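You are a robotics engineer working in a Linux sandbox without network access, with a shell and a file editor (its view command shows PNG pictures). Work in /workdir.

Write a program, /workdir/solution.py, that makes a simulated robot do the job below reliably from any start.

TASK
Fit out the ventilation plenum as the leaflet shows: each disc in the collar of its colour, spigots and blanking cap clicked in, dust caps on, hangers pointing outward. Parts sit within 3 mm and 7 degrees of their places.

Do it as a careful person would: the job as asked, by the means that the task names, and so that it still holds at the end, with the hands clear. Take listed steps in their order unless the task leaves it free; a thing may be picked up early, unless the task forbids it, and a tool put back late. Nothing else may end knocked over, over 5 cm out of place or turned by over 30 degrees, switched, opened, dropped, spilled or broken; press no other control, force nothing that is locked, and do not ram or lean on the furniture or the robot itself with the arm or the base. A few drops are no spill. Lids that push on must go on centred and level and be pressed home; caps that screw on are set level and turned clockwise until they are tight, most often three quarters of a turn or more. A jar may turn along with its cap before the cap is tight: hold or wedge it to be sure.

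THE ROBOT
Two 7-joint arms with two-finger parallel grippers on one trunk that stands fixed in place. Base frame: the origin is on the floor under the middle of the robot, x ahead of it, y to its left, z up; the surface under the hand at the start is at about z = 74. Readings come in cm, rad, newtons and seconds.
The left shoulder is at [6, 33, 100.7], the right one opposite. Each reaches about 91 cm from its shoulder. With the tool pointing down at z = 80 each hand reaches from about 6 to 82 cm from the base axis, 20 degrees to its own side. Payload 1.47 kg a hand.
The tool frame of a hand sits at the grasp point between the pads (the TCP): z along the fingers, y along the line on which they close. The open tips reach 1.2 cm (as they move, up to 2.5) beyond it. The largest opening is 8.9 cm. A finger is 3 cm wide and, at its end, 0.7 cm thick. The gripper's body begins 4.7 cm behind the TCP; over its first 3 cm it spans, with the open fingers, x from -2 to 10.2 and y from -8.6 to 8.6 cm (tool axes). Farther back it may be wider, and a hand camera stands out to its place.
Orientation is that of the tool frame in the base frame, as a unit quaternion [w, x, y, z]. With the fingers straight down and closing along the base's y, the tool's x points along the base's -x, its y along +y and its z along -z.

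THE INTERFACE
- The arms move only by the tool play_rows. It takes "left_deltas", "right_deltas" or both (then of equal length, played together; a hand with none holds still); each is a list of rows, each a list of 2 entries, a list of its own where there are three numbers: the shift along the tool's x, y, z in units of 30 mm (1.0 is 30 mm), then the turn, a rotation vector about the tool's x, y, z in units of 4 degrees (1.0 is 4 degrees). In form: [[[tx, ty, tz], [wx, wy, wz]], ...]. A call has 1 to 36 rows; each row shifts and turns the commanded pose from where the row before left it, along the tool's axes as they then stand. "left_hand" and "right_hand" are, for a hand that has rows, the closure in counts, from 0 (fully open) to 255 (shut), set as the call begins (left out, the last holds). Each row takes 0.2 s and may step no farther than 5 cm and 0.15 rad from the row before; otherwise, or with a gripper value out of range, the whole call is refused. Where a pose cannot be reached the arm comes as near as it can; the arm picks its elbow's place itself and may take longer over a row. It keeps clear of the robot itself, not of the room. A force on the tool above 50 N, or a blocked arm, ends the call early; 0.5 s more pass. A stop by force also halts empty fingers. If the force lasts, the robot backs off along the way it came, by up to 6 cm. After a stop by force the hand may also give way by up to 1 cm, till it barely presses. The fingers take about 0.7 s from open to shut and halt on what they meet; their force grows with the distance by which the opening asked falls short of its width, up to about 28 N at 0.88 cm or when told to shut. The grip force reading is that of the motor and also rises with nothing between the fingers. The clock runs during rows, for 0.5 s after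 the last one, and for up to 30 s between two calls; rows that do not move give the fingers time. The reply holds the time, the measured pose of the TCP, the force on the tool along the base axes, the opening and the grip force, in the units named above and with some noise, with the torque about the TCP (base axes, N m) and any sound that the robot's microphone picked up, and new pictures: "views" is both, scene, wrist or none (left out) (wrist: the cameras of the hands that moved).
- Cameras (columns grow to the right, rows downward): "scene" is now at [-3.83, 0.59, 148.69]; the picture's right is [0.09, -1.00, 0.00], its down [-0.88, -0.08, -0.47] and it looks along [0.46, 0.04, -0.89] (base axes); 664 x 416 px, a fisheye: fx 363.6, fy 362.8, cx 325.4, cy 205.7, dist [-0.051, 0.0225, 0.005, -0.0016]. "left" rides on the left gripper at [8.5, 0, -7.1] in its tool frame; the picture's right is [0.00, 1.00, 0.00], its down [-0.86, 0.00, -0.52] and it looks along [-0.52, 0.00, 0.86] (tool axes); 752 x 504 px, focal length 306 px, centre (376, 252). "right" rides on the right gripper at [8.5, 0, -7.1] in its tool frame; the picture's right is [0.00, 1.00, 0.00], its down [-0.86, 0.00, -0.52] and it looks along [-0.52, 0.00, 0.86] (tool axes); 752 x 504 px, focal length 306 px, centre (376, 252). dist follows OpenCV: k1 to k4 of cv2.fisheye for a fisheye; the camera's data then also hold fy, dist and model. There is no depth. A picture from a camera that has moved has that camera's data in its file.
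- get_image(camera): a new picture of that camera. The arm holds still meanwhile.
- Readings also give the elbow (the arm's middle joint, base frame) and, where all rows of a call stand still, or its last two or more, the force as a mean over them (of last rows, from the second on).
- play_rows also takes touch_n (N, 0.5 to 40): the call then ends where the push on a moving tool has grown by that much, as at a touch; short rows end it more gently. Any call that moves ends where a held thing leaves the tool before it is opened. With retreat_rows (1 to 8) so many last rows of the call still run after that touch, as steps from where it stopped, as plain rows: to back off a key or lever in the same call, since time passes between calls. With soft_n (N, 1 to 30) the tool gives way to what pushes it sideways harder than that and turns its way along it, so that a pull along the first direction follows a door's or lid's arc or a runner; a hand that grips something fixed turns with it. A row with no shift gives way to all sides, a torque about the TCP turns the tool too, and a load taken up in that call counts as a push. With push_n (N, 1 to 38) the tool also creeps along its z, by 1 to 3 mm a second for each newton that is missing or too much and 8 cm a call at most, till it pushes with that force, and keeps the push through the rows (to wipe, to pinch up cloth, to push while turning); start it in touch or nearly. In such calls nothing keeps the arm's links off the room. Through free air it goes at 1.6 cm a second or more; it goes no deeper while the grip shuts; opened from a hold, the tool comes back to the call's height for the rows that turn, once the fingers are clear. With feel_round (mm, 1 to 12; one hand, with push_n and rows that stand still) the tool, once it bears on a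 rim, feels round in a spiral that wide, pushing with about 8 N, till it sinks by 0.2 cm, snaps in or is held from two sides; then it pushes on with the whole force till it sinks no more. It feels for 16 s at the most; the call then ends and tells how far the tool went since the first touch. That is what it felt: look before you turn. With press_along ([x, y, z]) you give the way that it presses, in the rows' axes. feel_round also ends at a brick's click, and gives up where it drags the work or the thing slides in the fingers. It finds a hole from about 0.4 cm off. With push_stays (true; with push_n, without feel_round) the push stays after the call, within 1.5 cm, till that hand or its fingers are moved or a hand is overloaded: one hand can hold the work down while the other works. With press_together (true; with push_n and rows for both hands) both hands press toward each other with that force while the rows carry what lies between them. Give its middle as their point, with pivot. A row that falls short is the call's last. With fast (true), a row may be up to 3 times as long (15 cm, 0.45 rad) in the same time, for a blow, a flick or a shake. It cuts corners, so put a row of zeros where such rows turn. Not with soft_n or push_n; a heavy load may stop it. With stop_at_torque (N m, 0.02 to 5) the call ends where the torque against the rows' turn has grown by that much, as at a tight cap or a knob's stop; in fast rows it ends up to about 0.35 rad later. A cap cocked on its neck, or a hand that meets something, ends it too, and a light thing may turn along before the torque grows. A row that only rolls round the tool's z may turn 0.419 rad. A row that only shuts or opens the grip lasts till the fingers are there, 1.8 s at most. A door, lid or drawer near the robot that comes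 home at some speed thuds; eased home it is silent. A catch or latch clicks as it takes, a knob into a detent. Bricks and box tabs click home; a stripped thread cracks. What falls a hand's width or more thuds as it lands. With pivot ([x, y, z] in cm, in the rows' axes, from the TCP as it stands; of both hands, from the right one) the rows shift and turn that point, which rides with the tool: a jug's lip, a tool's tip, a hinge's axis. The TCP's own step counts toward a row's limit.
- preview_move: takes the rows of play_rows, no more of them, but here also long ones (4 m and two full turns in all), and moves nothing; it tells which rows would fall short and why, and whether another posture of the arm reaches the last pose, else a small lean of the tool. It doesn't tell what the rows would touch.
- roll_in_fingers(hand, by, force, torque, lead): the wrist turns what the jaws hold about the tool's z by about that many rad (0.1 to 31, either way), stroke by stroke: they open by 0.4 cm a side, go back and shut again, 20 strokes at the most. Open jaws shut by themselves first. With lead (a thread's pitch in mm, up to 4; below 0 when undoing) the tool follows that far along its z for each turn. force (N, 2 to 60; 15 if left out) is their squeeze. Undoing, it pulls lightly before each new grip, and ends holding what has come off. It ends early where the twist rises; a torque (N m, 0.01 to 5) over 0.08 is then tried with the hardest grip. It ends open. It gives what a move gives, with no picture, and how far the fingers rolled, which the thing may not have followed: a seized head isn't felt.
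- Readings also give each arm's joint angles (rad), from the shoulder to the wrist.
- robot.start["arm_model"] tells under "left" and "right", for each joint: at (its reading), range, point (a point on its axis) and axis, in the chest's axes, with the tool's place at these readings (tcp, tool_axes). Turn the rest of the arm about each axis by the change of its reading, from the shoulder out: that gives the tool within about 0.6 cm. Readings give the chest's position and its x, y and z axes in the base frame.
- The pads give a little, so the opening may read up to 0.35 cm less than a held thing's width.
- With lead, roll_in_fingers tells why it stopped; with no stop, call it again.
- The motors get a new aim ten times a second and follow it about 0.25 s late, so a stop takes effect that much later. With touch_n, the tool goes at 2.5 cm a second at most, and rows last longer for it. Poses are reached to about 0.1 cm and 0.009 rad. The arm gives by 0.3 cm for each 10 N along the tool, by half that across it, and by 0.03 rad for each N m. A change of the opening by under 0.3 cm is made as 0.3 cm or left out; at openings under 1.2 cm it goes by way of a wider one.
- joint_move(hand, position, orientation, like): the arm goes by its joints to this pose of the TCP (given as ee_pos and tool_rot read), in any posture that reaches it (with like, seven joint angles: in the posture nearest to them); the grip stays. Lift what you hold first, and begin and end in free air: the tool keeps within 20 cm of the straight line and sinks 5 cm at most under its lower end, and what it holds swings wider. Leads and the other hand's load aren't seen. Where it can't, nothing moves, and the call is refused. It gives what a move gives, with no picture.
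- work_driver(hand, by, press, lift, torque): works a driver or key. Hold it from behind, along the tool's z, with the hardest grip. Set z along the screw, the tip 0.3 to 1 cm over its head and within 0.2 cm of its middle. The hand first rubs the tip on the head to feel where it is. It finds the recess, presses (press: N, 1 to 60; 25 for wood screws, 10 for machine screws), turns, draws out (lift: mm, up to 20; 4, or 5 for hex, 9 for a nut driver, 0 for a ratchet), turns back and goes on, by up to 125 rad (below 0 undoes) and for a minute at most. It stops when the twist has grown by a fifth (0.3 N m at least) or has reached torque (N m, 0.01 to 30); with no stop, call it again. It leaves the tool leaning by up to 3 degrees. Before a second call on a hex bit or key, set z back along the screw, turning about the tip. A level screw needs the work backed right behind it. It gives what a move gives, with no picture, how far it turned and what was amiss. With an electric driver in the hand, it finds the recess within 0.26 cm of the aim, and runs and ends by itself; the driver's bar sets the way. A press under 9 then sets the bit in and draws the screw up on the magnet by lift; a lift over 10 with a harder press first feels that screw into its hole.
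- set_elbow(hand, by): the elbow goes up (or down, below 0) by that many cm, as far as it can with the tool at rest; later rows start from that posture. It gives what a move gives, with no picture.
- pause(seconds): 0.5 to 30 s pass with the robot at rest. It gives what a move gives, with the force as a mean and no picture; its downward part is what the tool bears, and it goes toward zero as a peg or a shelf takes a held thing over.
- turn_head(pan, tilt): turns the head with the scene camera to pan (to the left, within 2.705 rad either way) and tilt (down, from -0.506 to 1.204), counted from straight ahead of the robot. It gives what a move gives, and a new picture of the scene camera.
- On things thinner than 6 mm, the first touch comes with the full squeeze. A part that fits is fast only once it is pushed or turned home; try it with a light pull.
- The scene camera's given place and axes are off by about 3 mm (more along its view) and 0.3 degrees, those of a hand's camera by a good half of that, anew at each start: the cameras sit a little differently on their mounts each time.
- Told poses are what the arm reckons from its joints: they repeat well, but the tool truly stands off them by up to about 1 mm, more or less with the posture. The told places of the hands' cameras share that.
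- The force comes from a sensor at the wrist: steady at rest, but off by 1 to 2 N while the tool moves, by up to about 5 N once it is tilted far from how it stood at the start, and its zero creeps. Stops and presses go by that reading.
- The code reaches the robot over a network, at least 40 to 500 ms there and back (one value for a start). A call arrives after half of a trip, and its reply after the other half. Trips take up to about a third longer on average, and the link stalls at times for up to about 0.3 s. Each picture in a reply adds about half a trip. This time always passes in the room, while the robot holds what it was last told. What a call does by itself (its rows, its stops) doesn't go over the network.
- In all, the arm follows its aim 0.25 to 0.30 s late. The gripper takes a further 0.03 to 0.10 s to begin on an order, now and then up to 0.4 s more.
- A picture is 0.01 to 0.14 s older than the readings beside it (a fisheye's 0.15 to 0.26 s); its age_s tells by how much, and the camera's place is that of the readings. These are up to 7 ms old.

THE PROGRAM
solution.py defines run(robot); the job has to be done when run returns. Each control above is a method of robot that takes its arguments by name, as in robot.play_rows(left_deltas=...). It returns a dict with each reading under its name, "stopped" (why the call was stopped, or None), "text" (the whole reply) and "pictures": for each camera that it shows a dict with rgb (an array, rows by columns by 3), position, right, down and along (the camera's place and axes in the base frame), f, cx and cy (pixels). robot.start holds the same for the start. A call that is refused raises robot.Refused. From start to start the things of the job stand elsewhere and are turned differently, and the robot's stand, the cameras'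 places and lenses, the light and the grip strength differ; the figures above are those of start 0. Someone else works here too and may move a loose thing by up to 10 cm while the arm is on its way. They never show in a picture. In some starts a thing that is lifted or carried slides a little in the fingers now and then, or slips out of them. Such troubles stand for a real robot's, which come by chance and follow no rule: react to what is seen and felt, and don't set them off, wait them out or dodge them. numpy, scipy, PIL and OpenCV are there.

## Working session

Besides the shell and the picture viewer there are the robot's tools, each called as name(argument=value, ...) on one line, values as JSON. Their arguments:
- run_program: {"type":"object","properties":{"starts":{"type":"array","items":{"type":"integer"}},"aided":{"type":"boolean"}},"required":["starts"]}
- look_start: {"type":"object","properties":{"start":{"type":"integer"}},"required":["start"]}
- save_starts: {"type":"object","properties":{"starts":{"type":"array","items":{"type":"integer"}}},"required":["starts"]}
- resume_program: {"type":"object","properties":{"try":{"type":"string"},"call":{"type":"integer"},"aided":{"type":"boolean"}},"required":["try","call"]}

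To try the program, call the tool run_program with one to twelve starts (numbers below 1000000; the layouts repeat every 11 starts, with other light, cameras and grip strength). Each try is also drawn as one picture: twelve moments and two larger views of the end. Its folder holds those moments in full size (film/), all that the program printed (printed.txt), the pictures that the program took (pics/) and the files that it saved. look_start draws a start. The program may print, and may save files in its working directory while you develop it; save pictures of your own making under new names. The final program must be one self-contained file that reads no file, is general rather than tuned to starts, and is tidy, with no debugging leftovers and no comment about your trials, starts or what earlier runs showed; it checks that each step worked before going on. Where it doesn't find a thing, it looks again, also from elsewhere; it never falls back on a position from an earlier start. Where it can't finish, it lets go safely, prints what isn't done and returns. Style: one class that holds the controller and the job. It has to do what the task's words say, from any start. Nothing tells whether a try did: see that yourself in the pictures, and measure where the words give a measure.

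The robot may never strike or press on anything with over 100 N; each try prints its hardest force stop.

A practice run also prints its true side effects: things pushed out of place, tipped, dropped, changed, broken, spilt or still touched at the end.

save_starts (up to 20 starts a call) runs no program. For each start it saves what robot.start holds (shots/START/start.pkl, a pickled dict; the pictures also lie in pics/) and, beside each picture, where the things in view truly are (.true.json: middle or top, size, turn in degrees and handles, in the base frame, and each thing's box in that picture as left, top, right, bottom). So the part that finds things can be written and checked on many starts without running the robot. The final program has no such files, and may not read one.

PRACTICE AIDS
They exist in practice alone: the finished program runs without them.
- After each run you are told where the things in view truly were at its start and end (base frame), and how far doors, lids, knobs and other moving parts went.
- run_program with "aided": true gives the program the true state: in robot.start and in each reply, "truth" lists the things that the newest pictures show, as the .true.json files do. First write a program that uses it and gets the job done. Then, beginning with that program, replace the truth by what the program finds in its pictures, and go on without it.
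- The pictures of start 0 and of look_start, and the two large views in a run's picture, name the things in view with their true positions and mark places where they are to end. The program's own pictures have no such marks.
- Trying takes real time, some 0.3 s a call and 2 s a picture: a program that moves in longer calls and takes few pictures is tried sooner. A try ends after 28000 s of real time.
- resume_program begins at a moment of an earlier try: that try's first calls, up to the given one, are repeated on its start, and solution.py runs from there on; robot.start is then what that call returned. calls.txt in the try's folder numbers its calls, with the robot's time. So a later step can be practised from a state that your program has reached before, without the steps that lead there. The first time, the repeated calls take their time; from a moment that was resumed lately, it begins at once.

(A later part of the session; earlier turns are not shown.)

```bash
cd /workdir; cat src/00_head* src/10_shapes*
```

```text
"""Fit out the ventilation plenum in the leaflet's order: hangers, discs, blanking cap, spigots, dust caps.

Parts are found by colour and measured by fitting their outlines to the hand cameras' pictures.
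Grasps are planned against a height map of the bench and the arms' kinematics.
Lengths are in cm, forces in N and angles in degrees; joint angles and rotation vectors are in rad.
"""
import itertools
import math
import re
from functools import lru_cache
from types import SimpleNamespace as Record

import cv2
import numpy as np

cv2.setNumThreads(1)


# ---------------------------------------------------------------- poses (4 x 4 matrices)

UP = np.array([0.0, 0.0, 1.0])


def pose(position=(0, 0, 0), turn=(0, 0, 0)):
    """Pose from a position and either a rotation vector or a rotation matrix."""
    turn = np.asarray(turn, float)
    T = np.eye(4)
    T[:3, :3] = turn if turn.ndim == 2 else cv2.Rodrigues(turn)[0]
    T[:3, 3] = position
    return T


def spin(axis, degrees):
    return pose(turn=np.eye(3)["xyz".index(axis)] * math.radians(degrees))


def inverse(T):
    return pose(-T[:3, 3] @ T[:3, :3], T[:3, :3].T)


def apply(T, points):
    """Points moved by a pose, or by each of a stack of poses."""
    points = np.asarray(points, float)
    if T.ndim == 2:
        return points @ T[:3, :3].T + T[:3, 3]
    return points @ T[:, :3, :3].transpose(0, 2, 1) + T[:, None, :3, 3]


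def lifted(T, height):
    return pose(UP * height) @ T


def turn_of(T):
    return cv2.Rodrigues(np.ascontiguousarray(T[:3, :3]))[0].ravel()


def from_quaternion(position, quaternion):
    axis = np.array(quaternion[1:], float)
    return pose(position, 2 * math.atan2(np.linalg.norm(axis), quaternion[0]) * unit(axis))


def quaternion_of(T):
    half = np.linalg.norm(turn_of(T)) / 2
    return [math.cos(half), *(math.sin(half) * unit(turn_of(T))).tolist()]


def turn_between(A, B):
    return math.degrees(np.linalg.norm(turn_of(inverse(A) @ B)))


def tilt_of(T):
    return math.degrees(math.acos(np.clip(T[2, 2], -1, 1)))


def gap(A, B):
    """Level distance between the origins of two poses."""
    return float(np.linalg.norm(A[:2, 3] - B[:2, 3]))


def stepped(T, step, frame):
    """The pose shifted by step[:3] and turned by step[3:], both in the given frame."""
    return frame @ pose(step[:3], step[3:]) @ inverse(frame) @ T


def unit(vectors):
    return vectors / np.maximum(np.linalg.norm(vectors, axis=-1, keepdims=True), 1e-9)


def grid(*axes):
    return np.stack(np.meshgrid(*axes, indexing="ij"), -1).reshape(-1, len(axes)).astype(float)


def span(limit, step):
    """Evenly spaced values from -limit to limit."""
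    return np.linspace(-limit, limit, 2 * round(limit / step) + 1)


def circle(radius, count, height=0.0):
    angles = np.arange(count) * 2 * np.pi / count
    return np.column_stack([radius * np.cos(angles), radius * np.sin(angles), np.full(count, height)])


# ---------------------------------------------------------------- shapes

def edge_samples(points, tangents, one_face, other_face):
    """Points on edges, each with its tangent and the normals of the two faces that meet there."""
    return np.stack(np.broadcast_arrays(points, tangents, one_face, other_face), 1)


def block(x, y, z, spacing=0.35):
    ends = np.sort(np.array([x, y, z], float))
    axes, edges = np.eye(3), []
    for a, b, c in ((0, 1, 2), (1, 2, 0), (2, 0, 1)):
        length = ends[a, 1] - ends[a, 0]
        count = max(1, round(length / spacing))
        run = np.outer(ends[a, 0] + (np.arange(count) + 0.5) * length / count, axes[a])
        for i, j in itertools.product((0, 1), repeat=2):
            points = run + ends[b, i] * axes[b] + ends[c, j] * axes[c]
            edges.append(edge_samples(points, axes[a], axes[b] * (2 * i - 1), axes[c] * (2 * j - 1)))
    return Record(edges=np.concatenate(edges), corners=grid(*ends), ends=ends, radii=None)


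def tube(outer, inner, z, centre=(0, 0), sides=48, spacing=0.4):
    radial, middle = circle(1, sides), np.array([*centre, 0.0])
    around = np.cross(UP, radial)
    edges = [edge_samples(middle + radius * radial + height * UP, around, side * radial, end * UP)
             for radius, side in ((outer, 1), (inner, -1)) if radius for height, end in zip(z, (-1, 1))]
    facet = around * math.tan(math.pi / sides)
    edges += [edge_samples(middle + outer * radial + height * UP, UP, radial - facet, radial + facet)
              for height in np.arange(z[0] + spacing, z[1] - spacing / 2, spacing)]
    ends = np.array([(c - outer, c + outer) for c in centre] + [z])
    corners = np.concatenate([middle + circle(outer, 24, height) for height in z])
    return Record(edges=np.concatenate(edges), corners=corners, ends=ends, radii=(outer, inner))


def marking(points, tangents):
    """A line on a surface, which shows from every side."""
    return edge_samples(points, tangents, UP, -UP)


def ring(radius, count, centre):
    return marking(circle(radius, count) + centre, np.cross(UP, circle(1, count)))


def shape(*solids, markings=()):
    corners = np.concatenate([solid.corners for solid in solids])
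    middle = (corners.min(0) + corners.max(0)) / 2
    return Record(solids=solids, edges=np.concatenate([solid.edges for solid in solids] + list(markings)),
                  corners=corners, middle=middle, radius=np.linalg.norm(corners - middle, axis=1).max())


def middle_of(thing):
    return apply(thing.pose, thing.body.middle)


def hidden(body, T, points, eye, margin):
    """Which points a shape at a pose, grown by a margin, hides from the eye."""
    points, eye = apply(inverse(T), points), apply(inverse(T), eye)
    rays = eye - points + 1e-9
    covered = np.zeros(len(points), bool)
    for solid in body.solids:
        low, high = (solid.ends[:, 0] - margin - points) / rays, (solid.ends[:, 1] + margin - points) / rays
        enter, leave = np.minimum(low, high).max(1).clip(min=0), np.maximum(low, high).min(1).clip(max=1)
        if solid.radii is None:
            covered |= enter < leave
            continue
        offset, run = points[:, :2] - solid.ends[:2].mean(1), (rays[:, :2] ** 2).sum(1)
        nearest = -(offset * rays[:, :2]).sum(1) / run
        miss = (offset ** 2).sum(1) - nearest ** 2 * run
        outer, bore = (np.sqrt((radius ** 2 - miss).clip(min=0) / run)
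                       for radius in (solid.radii[0] + margin, solid.radii[1] and solid.radii[1] - margin))
        enter, leave = np.maximum(enter, nearest - outer), np.minimum(leave, nearest + outer)
        covered |= (enter < leave) & ((enter < nearest - bore) | (leave > nearest + bore))
    return covered


def resting(body, turn, centre):
    """The pose in which a shape, turned so, touches the plane z = 0 with a point of it over the origin."""
    x, y, _ = apply(turn, centre)
    return pose((-x, -y, -apply(turn, body.corners)[:, 2].min())) @ turn


# ---------------------------------------------------------------- the hand

FULL_OPENING = 8.88
CAMERA, CAMERA_SLANT = np.array([8.5, 0.0, -7.1]), 31.1
DOWN = spin("y", 180)


def tip_reach(opening):
    """How far the fingertips stand beyond the TCP; the fingers swing on links."""
    return math.sqrt(5.5 ** 2 - (opening / 2 - 0.9) ** 2) - 2.99


@lru_cache(maxsize=32)
def fingers(narrow, wide):
    """The room that the fingers and the palm take while the opening goes from wide to narrow."""
    tip, solids = tip_reach(narrow), [block((-2.1, 2.1), (-5.1, 5.1), (-7.5, -4.7), 1.0)]
    for side in (-1, 1):
        for half, inner, outer, back, front in ((1.5, 0, 0.75, 0.9, 0), (1.6, 0, 1.3, 4.0, 0.9),
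                                                (1.3, -0.6, 2.4, 5.2, 3.9), (1.0, -0.6, 3.5, 6.4, 5.0),
                                                (1.0, -0.6, 4.2, 9.5, 6.2)):
            solids.append(block((-half, half), (side * (narrow / 2 + inner), side * (wide / 2 + outer)),
                                (tip - back, tip - front), 0.75))
    return shape(*solids)


HOUSING = shape(block((-3.6, 3.6), (-5.2, 5.2), (-15, -7), 1.2), block((-5.4, -3), (-2, 2), (-13, -7.8), 1.2),
                block((6.8, 10.3), (-1.6, 1.6), (-9, -5.4), 0.8), block((3, 7), (-0.7, 0.7), (-11.5, -8), 1.2),
                tube(6, 0, (-32, -15), sides=16, spacing=2.5))


@lru_cache(maxsize=32)
def hand_points(narrow, wide):
    bodies = (fingers(narrow, wide), HOUSING)
    return np.concatenate([body.edges[:, 0] for body in bodies] + [body.corners for body in bodies])


# ---------------------------------------------------------------- the things of the job

BENCH_HEIGHT = 74.0
LID, COLLAR_TOP = 7.5, 8.9
COLLARS = [(0.345 + 4.14 * row, 8.48 * column) for row in (1, -1) for column in (1, 0, -1)]
PLENUM = shape(block((-9.18, 9.18), (-13.45, 13.45), (0, LID), 0.5),
               *[tube(3.03, 2.64, (LID, COLLAR_TOP), centre) for centre in COLLARS],
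               *[tube(2.8, 1.72, (LID - 0.1, LID), centre) for centre in COLLARS],
               *[block((-2.4, 2.4), (side * 13.4, side * 14.6), (2.65, 6.65)) for side in (-1, 1)],
               *[block((end * 9.1, end * 10.8), (side * 6.7, side * 10.7), (0, 1.2), 2)
                 for end in (-1, 1) for side in (-1, 1)])
RACK = shape(block((-3, 3), (-7.5, 7.5), (0, 0.6)),
             *[block((-2.93, 2.93), (y - 1, y + 1), (0.6, 3.1)) for y in (-3, 4.5)])
LEAFLET, LEAFLET_LEAN, LEAFLET_TOP = shape(block((0, 0.05), (-21, 21), (0.5, 30.2), 1.0)), 30, 27
LEAFLET_ROOM = shape(*[block((height / 2 - 0.3, 17), (-21.5, 21.5), (0, height + 2.25), 50)
                       for height in np.arange(0, LEAFLET_TOP, 2.25)])

HOLE_RADII = {"orange": 0.225, "purple": 0.29, "yellow": 0.355, "blue": 0.42, "green": 0.48}
DISCS = {colour: shape(tube(2.5, 0, (0, 0.4)), tube(0.6, 0, (0.4, 2.2), sides=16, spacing=0.7),
                       markings=[ring(radius, 8, hole) for face in (0.01, 0.39) for hole in circle(1.36, 6, face)])
         for colour, radius in HOLE_RADII.items()}
DISC = DISCS["yellow"]
BLANKING_CAP = shape(tube(2.45, 2.2, (0, 1.0)), tube(3.0, 0, (1.0, 1.4)),
                     block((-1.75, 1.75), (-0.37, 0.37), (1.4, 3.2), 0.5))
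SPIGOT = shape(tube(2.45, 2.3, (0, 1.0)), tube(3.05, 2.3, (1.0, 1.4)), tube(2.8, 2.56, (1.4, 5.4)),
               markings=[ring(2.8, 48, height * UP) for height in (4.0, 4.3)])
DUST_CAP = shape(tube(2.4, 2.25, (0, 1.2)), tube(2.9, 0, (1.2, 1.5)),
                 block((-1.72, 1.72), (-0.37, 0.37), (1.5, 3.3), 0.5))
HANGER = shape(block((0, 0.2), (-2, 2), (0.05, 8.5)), block((0, 3), (-2, 2), (8.25, 8.5)),
               tube(0.82, 0, (8.5, 8.7), (1.68, 0), sides=16),
               markings=[marking(grid([0], np.linspace(-1.8, 1.8, 10), [8.5]), (0, 1, 0))])


def rests(body, tilts, period, step, centre=None, height=0.0):
    """Poses in which a shape may lie on the bench: each tilt at headings up to its period."""
    centre = body.middle if centre is None else centre
    return [lifted(resting(body, spin("z", heading) @ spin("y", tilt), centre), height)
            for tilt in tilts for heading in range(0, period, step)]


def tumbles(body, lying, rolls):
    """Poses in which a shape may end after a fall: at all tilts, that of lying over included, and some rolls."""
    return [resting(body, spin("z", heading) @ spin("y", tilt) @ spin("z", roll), body.middle)
            for tilt in {0, 180, *np.arange(lying % 12, 180, 12)} for roll in rolls
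            for heading in np.linspace(0, 360, 1 + round(29 * math.sin(math.radians(tilt))), endpoint=False)]


def grasp(point, lean, bite, width):
    """The tool's pose, leaning about its closing line, with its fingertips bite cm past a point."""
    return pose(point) @ spin("y", lean) @ DOWN @ pose((0, 0, bite - tip_reach(width)))


def grip(width, play, period, choices):
    """Ways to hold a part: for each choice of grasp and cost, a row of the tool poses that its symmetry makes alike."""
    tools = [[spin("z", heading) @ tool for heading in range(0, 360, period)] for tool, _ in choices]
    return Record(width=width, opening=round(width + play, 1), tools=np.array(tools),
                  costs=np.array([cost for _, cost in choices]))


def top_grip(width, floor, bite, period, headings=(0,)):
    """Grasps from above on a knob, rib or tube, best with the fingertips just clear of the plate under it."""
    choices = []
    for lean, heading, spare in itertools.product(range(-30, 31, 10), headings, (0.25, 0.9)):
        height = floor + spare + 1.5 * abs(math.sin(math.radians(lean))) + bite * math.cos(math.radians(lean))
        choices.append((spin("z", heading) @ grasp((0, 0, height), lean, bite, width),
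                        (lean / 18) ** 2 + 4 * (spare - 0.25)))
    return grip(width, 1.3, period, choices)


def rim_grip(width, height, period):
    """Grasps from all sides across a round part's rim."""
    return grip(width, 1.4, period, [(spin("z", heading) @ grasp((0, 0, height), lean, bite, width), 2.2 - bite)
                                     for heading in range(0, period, 15) for lean in range(0, 360, 10)
                                     for bite in (0.5, 1.2)])


def cross_grip(width, middles, closing, bite):
    """Grasps from all sides with the closing line along the part's x or z."""
    turn = spin("z", 90) if closing == "x" else spin("x", 90)
    return grip(width, 1.8, 360, [(pose(middle) @ turn @ grasp((0, 0, 0), lean, bite, width) @ spin("z", flip), 3.0)
                                  for middle in middles for lean in range(0, 360, 15) for flip in (0, 180)])


def hanger_grip(points, leans, bites):
    """Grasps across a hanger's width; the camera is best placed where it sees the back of the plate."""
    return grip(4.0, 1.4, 360, [(grasp(point, -lean, bite, 4.0) @ spin("z", flip),
                                 ((lean - 32) / 30) ** 2 + flip / 120 + (max(bites) - bite))
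                                for point in points for lean in leans for bite in bites for flip in (0, 180)])


def straddle(opening):
    """Ways to set one fingertip on a lying hanger's plate and one on its flange, so as to drag it."""
    choices = []
    for slope, lean, aside in itertools.product((12, 19, 27, 35), (-16, -8, 0, 8, 16), (-0.8, 0, 0.8)):
        on_flange = pose((opening * math.sin(math.radians(slope)), aside, 8.7)) @ spin("y", slope - 90)
        tips = on_flange @ pose((-opening / 2, 0, 1.5 * abs(math.sin(math.radians(lean))))) @ spin("x", lean) @ DOWN
        choices += [(tips @ spin("z", flip) @ pose(-tip_reach(opening) * UP),
                     ((slope - 23) / 12) ** 2 + (lean / 10) ** 2 + abs(aside)) for flip in (90, -90)]
    return grip(opening, 0, 360, choices)


def fingertips(body, T):
    """Ways to set the shut fingertips on top of a part at a pose, so as to drag it."""
    middle = apply(T, body.middle)
    probes = middle + grid(span(0.7, 0.7), span(0.7, 0.7), np.arange(0, 4, 0.2))
    top = probes[hidden(body, T, probes, middle + 999 * UP, 0), 2].max(initial=middle[2])
    spot = inverse(T) @ pose((*middle[:2], top))
    return grip(0, 0, 360, [(spot @ spin("z", heading) @ grasp((0, 0, 0), lean, 0, 0), 3 + (lean / 20) ** 2)
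                            for heading in range(0, 360, 20) for lean in range(-40, 41, 10)])


# How each kind of thing is found:
#   bodies: its shape in each colour; probe: the height at which that colour shows;
#   rests: how it may lie, the usual way first; spread: how far from its colour these are centred;
#   tumbles: how it may lie after a fall.
# How it is fitted:
#   grips: the first is for fitting it, the others only for moving it about; lays: how it is put down;
#   seat: its height on the plenum; entry: how deep it goes in; push: the force that takes it home;
#   clicks: whether that is heard.
HANGER_BEND = (0.6, 0, 7.6)
STRADDLE = straddle(4.0)
RELEASES = np.array([spin("z", heading) @ spin("y", lean) @ spin("x", slope) @ DOWN
                     for heading, lean, slope in grid(np.arange(0, 360, 20), span(70, 7), span(54, 27))
                     if math.hypot(lean, slope) < 71])
RACK_KIND = Record(bodies={"wood": RACK}, probe=1.0, spread=-1, rests=rests(RACK, [0], 360, 6))
KINDS = {
    "hanger": Record(
        bodies={"grey": HANGER}, probe=2.0, spread=0.9,
        rests=rests(HANGER, [71.3, 82, 93], 360, 8, HANGER_BEND) + rests(HANGER, [65], 360, 8, HANGER_BEND, 0.3),
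        tumbles=tumbles(HANGER, 90, [0, 90, 180, 270]),
        grips=[hanger_grip([HANGER_BEND], range(12, 53, 5), (0.6, 0.9, 1.2)),
               hanger_grip([HANGER_BEND, *grid([0.3, 2.2], [0], [8.4]), *grid([0.1], [0], [6, 4.5, 3])],
                           range(-180, 180, 15), (0.5, 0.9)),
               cross_grip(0.2, [(0.1, 0, 5.2)], "x", 0.3)],
        lays=rests(HANGER, [71.3], 360, 30), seat=2.95, entry=3.7, push=5, clicks=False),
    "disc": Record(
        bodies=DISCS, probe=0.4, spread=-1, rests=rests(DISC, [0], 60, 10), tumbles=tumbles(DISC, 136.5, [0, 20, 40]),
        grips=[top_grip(1.2, 0.4, 0.7, 60, range(0, 60, 15)), rim_grip(5.0, 0.2, 60)],
        lays=rests(DISC, [0], 1, 1), seat=LID, entry=1.4, push=6, clicks=False),
    "blanking cap": Record(
        bodies={"black": BLANKING_CAP}, probe=1.4, spread=-1, rests=rests(BLANKING_CAP, [0], 180, 10),
        tumbles=tumbles(BLANKING_CAP, 146, [0, 45, 90, 135]),
        grips=[top_grip(0.8, 1.4, 0.7, 180), rim_grip(6.0, 1.2, 180)],
        lays=rests(BLANKING_CAP, [0], 180, 30), seat=LID + 0.4, entry=1.0, push=36, clicks=True),
    "spigot": Record(
        bodies={"grey": SPIGOT}, probe=2.5, spread=-1, rests=rests(SPIGOT, [0], 1, 1), tumbles=tumbles(SPIGOT, 94, [0]),
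        grips=[top_grip(5.6, 1.4, 1.6, 15), rim_grip(5.6, 3.4, 15), cross_grip(5.4, [(0, 0, 2.7)], "z", 0.3)],
        lays=rests(SPIGOT, [0], 1, 1), seat=LID + 0.4, entry=1.0, push=36, clicks=True),
    "dust cap": Record(
        bodies={"red": DUST_CAP}, probe=1.5, spread=-1, rests=rests(DUST_CAP, [0], 180, 10),
        tumbles=tumbles(DUST_CAP, 144, [0, 45, 90, 135]),
        grips=[top_grip(0.8, 1.5, 0.7, 180), rim_grip(5.8, 1.35, 180)],
        lays=rests(DUST_CAP, [0], 180, 30), seat=LID + 4.6, entry=1.2, push=22, clicks=False),
}
```

```bash
cd /workdir; cat src/40_arm*
```

```text
# ---------------------------------------------------------------- the arms

SIDES = {"left": 1, "right": -1}


def arm_model(start, hand):
    """An arm's joints and tool in the base frame, as they stand at the joint angles of the start."""
    model, chest = start["arm_model"][hand], pose(start["chest position"], np.transpose(start["chest axes"]))
    points, axes = apply(chest, model["point"]), unit(np.array(model["axis"]) @ chest[:3, :3].T)
    twists = np.zeros((7, 4, 4))
    twists[:, :3, :3], twists[:, :3, 3] = np.cross(np.eye(3), axes[:, None]), np.cross(points, axes)
    tool = chest @ pose(model["tcp"], turn_of(np.transpose(model["tool_axes"])))
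    return Record(at=np.array(model["at"]), points=points, axes=axes, twists=twists, tool=tool,
                  roll_sense=np.sign(axes[6] @ tool[:3, 2]))


def postures(arm, tools):
    """Joint angles with the elbow up for a stack of tool poses, and how far each pose is missed."""
    used = [0, 1, 3, 4, 5]
    angles = np.tile([0, 0.2, 0, 1.7, 0, 1.2, 0], (len(tools), 1))
    wrist = tools[:, :3, 3] - 20 * tools[:, :3, 2] - arm.points[0]
    angles[:, 0] = arm.axes[0, 2] * np.arctan2(wrist[:, 1], wrist[:, 0])
    for _ in range(10):
        links = [np.tile(np.eye(4), (len(tools), 1, 1))]
        for twist, change in zip(arm.twists, (angles - arm.at).T[..., None, None]):
            links.append(links[-1] @ (np.eye(4) + np.sin(change) * twist + (1 - np.cos(change)) * (twist @ twist)))
        reached = links[7] @ arm.tool
        axes = np.stack([links[joint][:, :3, :3] @ arm.axes[joint] for joint in used], 1)
        levers = reached[:, None, :3, 3] - np.hstack([apply(links[joint], arm.points[[joint]]) for joint in used])
        J = np.concatenate([np.cross(axes, levers), 20 * np.cross(axes, reached[:, None, :3, 2])], 2)
        miss = np.hstack([(tools - reached)[:, :3, 3], 20 * (tools - reached)[:, :3, 2]])
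        steps = np.linalg.solve(J @ J.transpose(0, 2, 1) + np.eye(5), J @ miss[..., None])
        angles[:, used] += steps[..., 0].clip(-0.5, 0.5)
        angles[:, 3] = angles[:, 3].clip(min=0.45)
    sine, cosine = ((tools[:, :3, 0] * reached[:, :3, axis]).sum(1) for axis in (1, 0))
    angles[:, 6] = arm.roll_sense * np.arctan2(sine, cosine)
    return angles, np.linalg.norm(miss, axis=1)


def strain(arm, tools):
    """How awkward each tool pose is for an arm; infinite where it is out of reach."""
    angles, miss = postures(arm, tools)
    _, shoulder, _, elbow, twist, wrist, roll = angles.T
    reached = ((miss < 0.1) & (shoulder > -1.1) & (elbow > 0.55) & (elbow < 2.95)
               & (np.abs(twist) < 1.3) & (wrist > 0.3) & (np.abs(roll) < 2.85))
    return np.where(reached, (roll / 2.6) ** 4 + (twist / 1.3) ** 4 + ((elbow - 1.8) / 1.2) ** 4, np.inf)


def within_reach(arm, tools):
    """The poses, each drawn toward the shoulder as far as the arm needs to reach it."""
    tools, far = tools.copy(), np.arange(len(tools))
    for _ in range(30):
        far = far[postures(arm, tools[far])[0][:, 3] < 0.52]
        if not len(far):
            break
        tools[far, :2, 3] += 0.4 * unit(arm.points[0, :2] - tools[far, :2, 3])
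    return tools


def way_between(A, B, roll=0.0, count=90):
    """Poses along the straight line from A to B, with the wrist rolling by so many rad on the way."""
    swing = turn_of(B @ pose(turn=-roll * UP) @ inverse(A))
    way = np.array([pose(turn=share * swing) @ A @ pose(turn=share * roll * UP) for share in np.linspace(0, 1, count)])
    way[:, :3, 3] = np.linspace(A[:3, 3], B[:3, 3], count)
    return way


def arched(way, levels):
    """A way raised, in one gentle arch, to at least these heights of the tool."""
    apart = np.linalg.norm(way[:, None, :2, 3] - way[:, :2, 3], axis=2)
    levels = (np.maximum(levels, way[:, 2, 3]) - 0.6 * apart).max(1)
    way = way.copy()
    way[:, 2, 3] = np.minimum(np.maximum.accumulate(levels), np.maximum.accumulate(levels[::-1])[::-1])
    return way


def eased(way, pace):
    """The poses of a way at which fast rows end, so that the tool starts and stops gently."""
    shifts = np.linalg.norm(np.diff(way[:, :3, 3], axis=0), axis=1)
    turns = np.linalg.norm(np.diff(way[:, :3, :3], axis=0), axis=(1, 2)) / math.sqrt(2)
    done = np.r_[0, np.cumsum(np.maximum(shifts / 6, turns / 0.24)) / pace]
    if done[-1] < 0.003:
        return []
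    shares = np.linspace(0, 1, math.ceil(done[-1] + 0.8) + 1)[1:]
    return list(way[np.searchsorted(done, (3 - 2 * shares) * shares ** 2 * done[-1] - 1e-9)])


def rows_along(way):
    steps = [inverse(A) @ B for A, B in zip(way, way[1:])]
    return [[(step[:3, 3] / 3).tolist(), (np.degrees(turn_of(step)) / 4).tolist()] for step in steps]
```

```bash
cd /workdir; sed -n 1,330p src/50_job*
```

```text
# ---------------------------------------------------------------- the job

STILL = [[0, 0, 0], [0, 0, 0]]
CLEARANCE, SWING_CLEARANCE = 2.0, 3.5  # room under the hand at rest, and on long moves, in which the arm lags
TALLEST_PART = 5.5
MARGINS = ((0.3, np.inf), (0.6, 1.5), (1.2, 0.5))  # room beside the hand, and the cost of not having it


def easiest(plans):
    return min(plans, key=lambda plan: plan.cost)


def new_part(name, colour, T):
    return Record(name=name, colour=colour, kind=KINDS[name], body=KINDS[name].bodies[colour], pose=T,
                  weighed=False)


class PlenumJob:
    """The controller and the job. A move that fails raises RuntimeError; the job then looks again and goes on."""

    def __init__(self, robot):
        self.robot, self.state, self.setbacks = robot, dict(robot.start), (RuntimeError, robot.Refused)
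        self.arms = {hand: arm_model(robot.start, hand) for hand in SIDES}
        self.mounts = {hand: np.eye(4) for hand in SIDES}
        self.hand, self.held = "left", None
        self.plenum, self.bench, self.bench_levels = None, None, {}
        self.fixtures, self.parts, self.seats = [], [], []
        self.doubt = None  # a place that needs a new look before the job goes on
        self.tried = []  # tool poses that have been tried; others are preferred next time
        self.viewpoints = itertools.cycle((0, 35, -35))

    # ------------------------------------------------------------ moving

    def call(self, control, **arguments):
        reply = getattr(self.robot, control)(**arguments)
        self.state.update(reply)
        return reply

    def reading(self, name, hand=None):
        return self.state[f"{hand or self.hand}_{name}"]

    def tool(self, hand=None):
        return from_quaternion(self.reading("ee_pos", hand), self.reading("tool_rot", hand))

    def holds(self, grip):
        return abs(self.reading("grip_width") - grip.width) < 0.4

    def play(self, rows, opening=None, **options):
        """Play rows with the working hand; gives why they were stopped, if they were."""
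        if opening is not None:
            options[self.hand + "_hand"] = int(np.clip(round((FULL_OPENING - opening) / 0.035), 0, 255))
        for first in range(0, len(rows), 36):
            reply = self.call("play_rows", **{self.hand + "_deltas": rows[first:first + 36]}, **options)
            if self.held and not self.holds(self.held.grip):
                self.held, self.doubt = None, apply(self.tool() @ self.held.in_hand, self.held.part.body.middle)
                raise RuntimeError("the part left the fingers")
            if self.held and re.search(r"^heard.*(snap|click)", reply["text"], re.MULTILINE):
                self.held.clicked = True
            if reply["stopped"]:
                return reply["stopped"]
        return None

    def follow(self, ways, opening=None):
        """Go along some ways through free air, more slowly with a part in the hand."""
        arm, pace = self.arms[self.hand], 0.6 if self.held else 1.0
        stops = [T for way in ways for T in eased(way, pace)]
        rows = rows_along([self.tool(), *within_reach(arm, np.array(stops))]) if stops else [STILL]
        stopped = self.play(rows, opening, fast=True)
        if stopped:
            raise RuntimeError(stopped)

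    def rise(self, height):
        self.follow([way_between(self.tool(), lifted(self.tool(), height))])

    def safe_levels(self, tools, opening, clearance):
        """The heights at which these poses keep the hand, and what it holds, clear of everything."""
        narrow, wide = sorted((self.reading("grip_width"), opening or self.reading("grip_width")))
        points = hand_points(math.floor(narrow), math.ceil(wide))
        if self.held:
            points = np.vstack([points, apply(self.held.in_hand, self.held.part.body.corners)])
        floor = np.float32(BENCH_HEIGHT + (TALLEST_PART if self.fixtures else LEAFLET_TOP))
        heights = widened(height_map(self.things(), floor), clearance)
        return tools[:, 2, 3] + clearance - headroom(heights, tools, points)

    def raised(self, tools, opening=None):
        """These poses, each raised as far as it needs to be clear of everything."""
        tools = np.array(tools)
        tools[:, 2, 3] = np.maximum(tools[:, 2, 3], self.safe_levels(tools, opening, CLEARANCE))
        return tools

    def travel(self, goal, opening=None):
        """Go straight up, across over all that stands between, and straight down to the goal."""
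        start, arm = self.tool(), self.arms[self.hand]
        roll = postures(arm, goal[None])[0][0, 6] - self.reading("joint angles")[6]
        way = way_between(start, goal, roll * arm.roll_sense)
        clearance = SWING_CLEARANCE if gap(start, goal) > 5 or turn_between(start, goal) > 20 else CLEARANCE
        way = arched(way, self.safe_levels(way, opening, clearance))
        way = arched(way, self.safe_levels(within_reach(arm, way), opening, clearance))
        if opening and way[0, 2, 3] > start[2, 3] + 1:
            self.rise(way[0, 2, 3] - start[2, 3])
        self.follow([way_between(self.tool(), way[0]), way, way_between(way[-1], goal)], opening)

    def lower(self, goal, force):
        """Go slowly down to the goal, ending at a touch; gives how far above it the tool ended."""
        start = self.tool()
        if gap(start, goal) > 2 or turn_between(start, goal) > 10:
            raise RuntimeError("the arm falls short")
        way = way_between(start, goal, count=2 + int(np.linalg.norm((goal - start)[:3, 3]) / 0.45))
        self.play(rows_along(way), touch_n=force)
        return self.tool()[2, 3] - goal[2, 3]

    def push(self, force, rows=(STILL,) * 6, **options):
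        """Push straight down."""
        self.play(list(rows), push_n=force, press_along=(-self.tool()[2, :3]).tolist(), **options)

    def set_opening(self, opening):
        self.play([STILL], opening)

    def park(self):
        """Take the working hand up and aside, with its elbow up again."""
        goal = pose((31, 38 * SIDES[self.hand], 111)) @ spin("z", 180) @ DOWN
        self.travel(goal)
        if abs(self.reading("joint angles")[2]) > 0.3:
            self.call("joint_move", hand=self.hand, position=goal[:3, 3].tolist(), orientation=quaternion_of(goal),
                      like=postures(self.arms[self.hand], goal[None])[0][0].tolist())

    def use(self, hand):
        """Make a hand the working one."""
        if hand != self.hand or abs(self.reading("joint angles")[2]) > 0.7:
            self.park()
        self.hand = hand

    # ------------------------------------------------------------ looking

    def things(self):
        return self.fixtures + self.parts + [seat.part for seat in self.seats if seat.part]

    def besides(self, part):
        return [thing for thing in self.things() if thing is not part]

    def view_from(self, picture, hand):
        view = develop(picture, hand, self.tool(hand), self.reading("grip_width", hand), self.mounts[hand])
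        if hand in self.bench_levels:
            sort_colours(view, self.bench_levels[hand])
        return view

    def look(self):
        return self.view_from(self.call("get_image", camera=self.hand)["pictures"][self.hand], self.hand)

    def look_at(self, point, turn=0, distance=44):
        """Views of a point, one or none, from above and facing the shoulder, or turned so far from that."""
        arm = self.arms[self.hand]
        inward = arm.points[0] - point
        heading = pose(point) @ spin("z", math.degrees(math.atan2(inward[1], inward[0])) + turn)
        back = DOWN @ pose(-CAMERA) @ spin("y", -CAMERA_SLANT) @ pose(-distance * UP) @ spin("y", CAMERA_SLANT)
        tools = self.raised([heading @ spin("y", CAMERA_SLANT - slant) @ back
                             for slant in (16, 28, 5, 40, -5, -15, -25)], FULL_OPENING)
        reachable = tools[np.isfinite(self.reach_costs(self.hand, tools))]
        if not len(reachable):
            return []
        self.travel(reachable[0], FULL_OPENING)
        return [self.look()]

    def views_around(self, point):
        """Views of a point from three sides, other ones each time."""
        turn = next(self.viewpoints)
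        return [view for aside in (-70, 0, 70) for view in self.look_at(point, turn + aside, 36)]

    def find_workplace(self):
        """Find the plenum, set the cameras right by it, and map the bench with all that is on it."""
        views = [self.view_from(self.robot.start["pictures"][hand], hand) for hand in SIDES]
        self.hand = "right"
        self.park()
        for turn in (0, 60, -60):
            for hand, side in SIDES.items():
                self.use(hand)
                views += [view for x in (70, 50, 28) for view in self.look_at((x, 12 * side, BENCH_HEIGHT), turn)]
                self.bench_levels[hand] = bench_level([view for view in views if view.hand == hand])
            for view in views:
                sort_colours(view, self.bench_levels[view.hand])
            T = find_plenum(views)
            if T is not None:
                break
        else:
            raise RuntimeError("the plenum is not in sight")
        for hand in reversed(SIDES):
            self.use(hand)
            views += self.look_at(apply(T, (0, 0, LID)), 80 * SIDES[hand], 34)
            views += [view for x in (12, -16) for view in self.look_at(apply(T, (x, 42 * SIDES[hand], 0)))]
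        T, self.mounts = calibrate(views, T, self.mounts)
        self.plenum, self.bench = Record(body=PLENUM, pose=T), find_bench(views, T)
        leaflet = find_leaflet(views, self.bench, self.plenum)
        self.fixtures = [self.plenum] + ([] if leaflet is None else [Record(body=LEAFLET_ROOM, pose=leaflet)])
        self.fixtures += [Record(body=RACK, pose=rack) for rack, support in find_things(
            views, RACK_KIND, "wood", grown(self.bench, -3), T[2, 3], self.fixtures)[:1] if support > 0.25]
        self.list_seats(collar_colours(views, T))
        self.take_stock(views, self.bench)
        if len(self.parts) < len(self.seats):
            self.take_stock(self.views_of_bench(), self.bench)

    def list_seats(self, colours):
        def add(name, colour, place, heading):
            T = self.plenum.pose @ pose((*place, KINDS[name].seat)) @ spin("z", heading)
            self.seats.append(Record(name=name, colour=colour, pose=T, part=None))
        for side in SIDES.values():
            add("hanger", "grey", (0, 13.85 * side), 90 * side)
        for place, colour in zip(COLLARS, colours):
            stack = {"disc": colour, "spigot": "grey", "dust cap": "red"}
            for name, shade in ({"blanking cap": "black"} if colour == "black" else stack).items():
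                add(name, shade, place, 90)

    def empty_seats(self, name, colour=None):
        return [seat for seat in self.seats if not seat.part and seat.name == name and colour in (None, seat.colour)]

    def missing(self, name, colour):
        """How many parts of a sort are still needed beyond those that are known."""
        known = sum((part.name, part.colour) == (name, colour) for part in self.parts)
        return len(self.empty_seats(name, colour)) - known

    def admit(self, name, colour, found, least):
        """Count the best of what was found among the loose parts, as far as such parts are missing."""
        for T, support in sorted(found, key=lambda item: -item[1]):
            part = new_part(name, colour, T)
            apart = all(np.linalg.norm(middle_of(other) - middle_of(part)) > 3 for other in self.parts)
            if apart and support > least and self.missing(name, colour):
                self.parts.append(part)

    def in_seats(self, views, name, colour):
        """Fitted poses and their support for parts that have fallen into an open seat."""
        others = self.things()
        for seat in self.empty_seats(name):
            part = new_part(name, colour, seat.pose)
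            T = best_match(views, part.body, seat.pose, seat.pose, grid([0], [0], span(90, 10)),
                           grid([0], [0], np.arange(0, part.kind.entry + 0.5, 0.2)), others)
            part.pose, support = fit(views, part.body, T, (0.3, 0.3, 0.3, 3, 3, 3), others)
            if support > SIGHTED and coloured(views, part, others) > 0.5:
                yield part.pose, support

    def take_stock(self, views, area, stale=False, fallen=None):
        """Find the missing parts in an area, the grey ones last, as they are the hardest to tell.

        Those known in its stale share are found anew. The kind that may have fallen is sought lying in any way.
        """
        self.parts = [part for part in self.parts if not lookup(area & stale, cells_of(middle_of(part)))]
        area, level = area & grown(self.bench, -1), self.plenum.pose[2, 3]
        for name in ("disc", "dust cap", "spigot", "blanking cap", "hanger"):
            for colour in (colour for colour in KINDS[name].bodies if self.missing(name, colour)):
                search = (views, KINDS[name], colour, area, level, self.things())
                found = find_things(*search)
                if name == fallen:
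                    found += [*find_fallen(*search, perched=False), *self.in_seats(views, name, colour)]
                self.admit(name, colour, found, SIGHTED if colour == "grey" else 0.3)
                if name == fallen and self.missing(name, colour):
                    self.admit(name, colour, find_fallen(*search, perched=True), CERTAIN)

    def look_around(self, name):
        """Take stock around the place in doubt, where a part of this kind may have fallen."""
        point, self.doubt = np.r_[self.doubt[:2], BENCH_HEIGHT], None
        if point[1] * SIDES[self.hand] < -15:
            self.use("left" if point[1] > 0 else "right")
        views = self.views_around(point)
        if len(views) > 1:
            self.take_stock(views, around(point, 26), around(point, 16), name)

    def views_of_bench(self):
        """Views of the whole bench, other ones each time."""
        views, turn = [], 2 * next(self.viewpoints)
        for hand in sorted(SIDES, key=lambda hand: hand != self.hand):
            self.use(hand)
            for x, y in ((-18, 14), (14, 14), (14, 42), (-18, 42)):
                views += self.look_at(apply(self.plenum.pose, (x, y * SIDES[hand], 0)), turn * SIDES[hand], 40)
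        return views

    # ------------------------------------------------------------ planning

    def reach_costs(self, hand, tools):
        across = -SIDES[hand] * tools[:, 1, 3]
        return strain(self.arms[hand], tools) + np.where(across < 30, (across - 10).clip(min=0) / 12, np.inf)

    def site(self, T, part=None, seat=None, things=None):
        """A pose for a part, with height maps of what stands around it; walls may stand beyond the bench."""
        ground = np.where(grown(self.bench, 4), self.plenum.pose[2, 3], 200).astype(np.float32)
        ground[:, :self.bench.any(0).argmax()] = BENCH_HEIGHT
        heights = height_map(things or self.besides(part), ground, T)
        return Record(pose=T, part=part, seat=seat, maps=[widened(heights, margin) for margin, _ in MARGINS], costs={})

    def efforts(self, site, hand, grip):
        """The cost of each of a grip's tool poses at a site; infinite where the hand has no room or no reach."""
        tools = (site.pose @ grip.tools).reshape(-1, 4, 4)
        if id(grip) not in site.costs:
            costs, points = np.where(tools[:, 2, 2] < -0.2, 0, np.inf), hand_points(grip.width, grip.opening)
            for heights, (_, cost) in zip(site.maps, MARGINS):
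                left = np.isfinite(costs)
                costs[left] += np.where(headroom(heights, tools[left], points) < 0.12, cost, 0)
            for tool in self.tried:
                costs += 3 * (np.linalg.norm(tools - tool, axis=(1, 2)) < 1.5)
            site.costs[id(grip)] = costs
        if (hand, id(grip)) not in site.costs:
            costs = site.costs[id(grip)].copy()
            for height in (0, 8):
                left = np.isfinite(costs)
                if left.any():
                    costs[left] += self.reach_costs(hand, lifted(tools[left], height)) / 2
            site.costs[hand, id(grip)] = costs.reshape(grip.tools.shape[:2])
        return site.costs[hand, id(grip)]

    def route(self, source, target, grips, hands=SIDES):
        """The easiest hand and grasp for taking a part from one site to another."""
        best = Record(cost=np.inf)
        for hand, grip in itertools.product(hands, grips):
            turning = np.linalg.norm((source.pose @ grip.tools - self.tool(hand))[..., :3, :3], axis=(2, 3))
            taking = self.efforts(source, hand, grip) + 0.3 * turning
            if np.isinf(taking).all():
                continue
            leaving = self.efforts(target, hand, grip)
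            costs = taking.min(1) + leaving.min(1) + grip.costs + 0.4 * (hand != self.hand)
            choice = costs.argmin()
            if costs[choice] < best.cost:
                taken, left = (grip.tools[choice, each[choice].argmin()] for each in (taking, leaving))
                best = Record(cost=costs[choice], hand=hand, grip=grip, grasp=taken, source=source, target=target,
                              goal=target.pose @ left @ inverse(taken))
        return best

    def room_at(self, points, things):
        """How far each point lies from the nearest of some things and from the bench's edge."""
        free = self.bench & (height_map(things, np.float32(0)) == 0)
        return CELL * lookup(cv2.distanceTransform(free.astype(np.uint8), cv2.DIST_L2, 3), cells_of(points))
```

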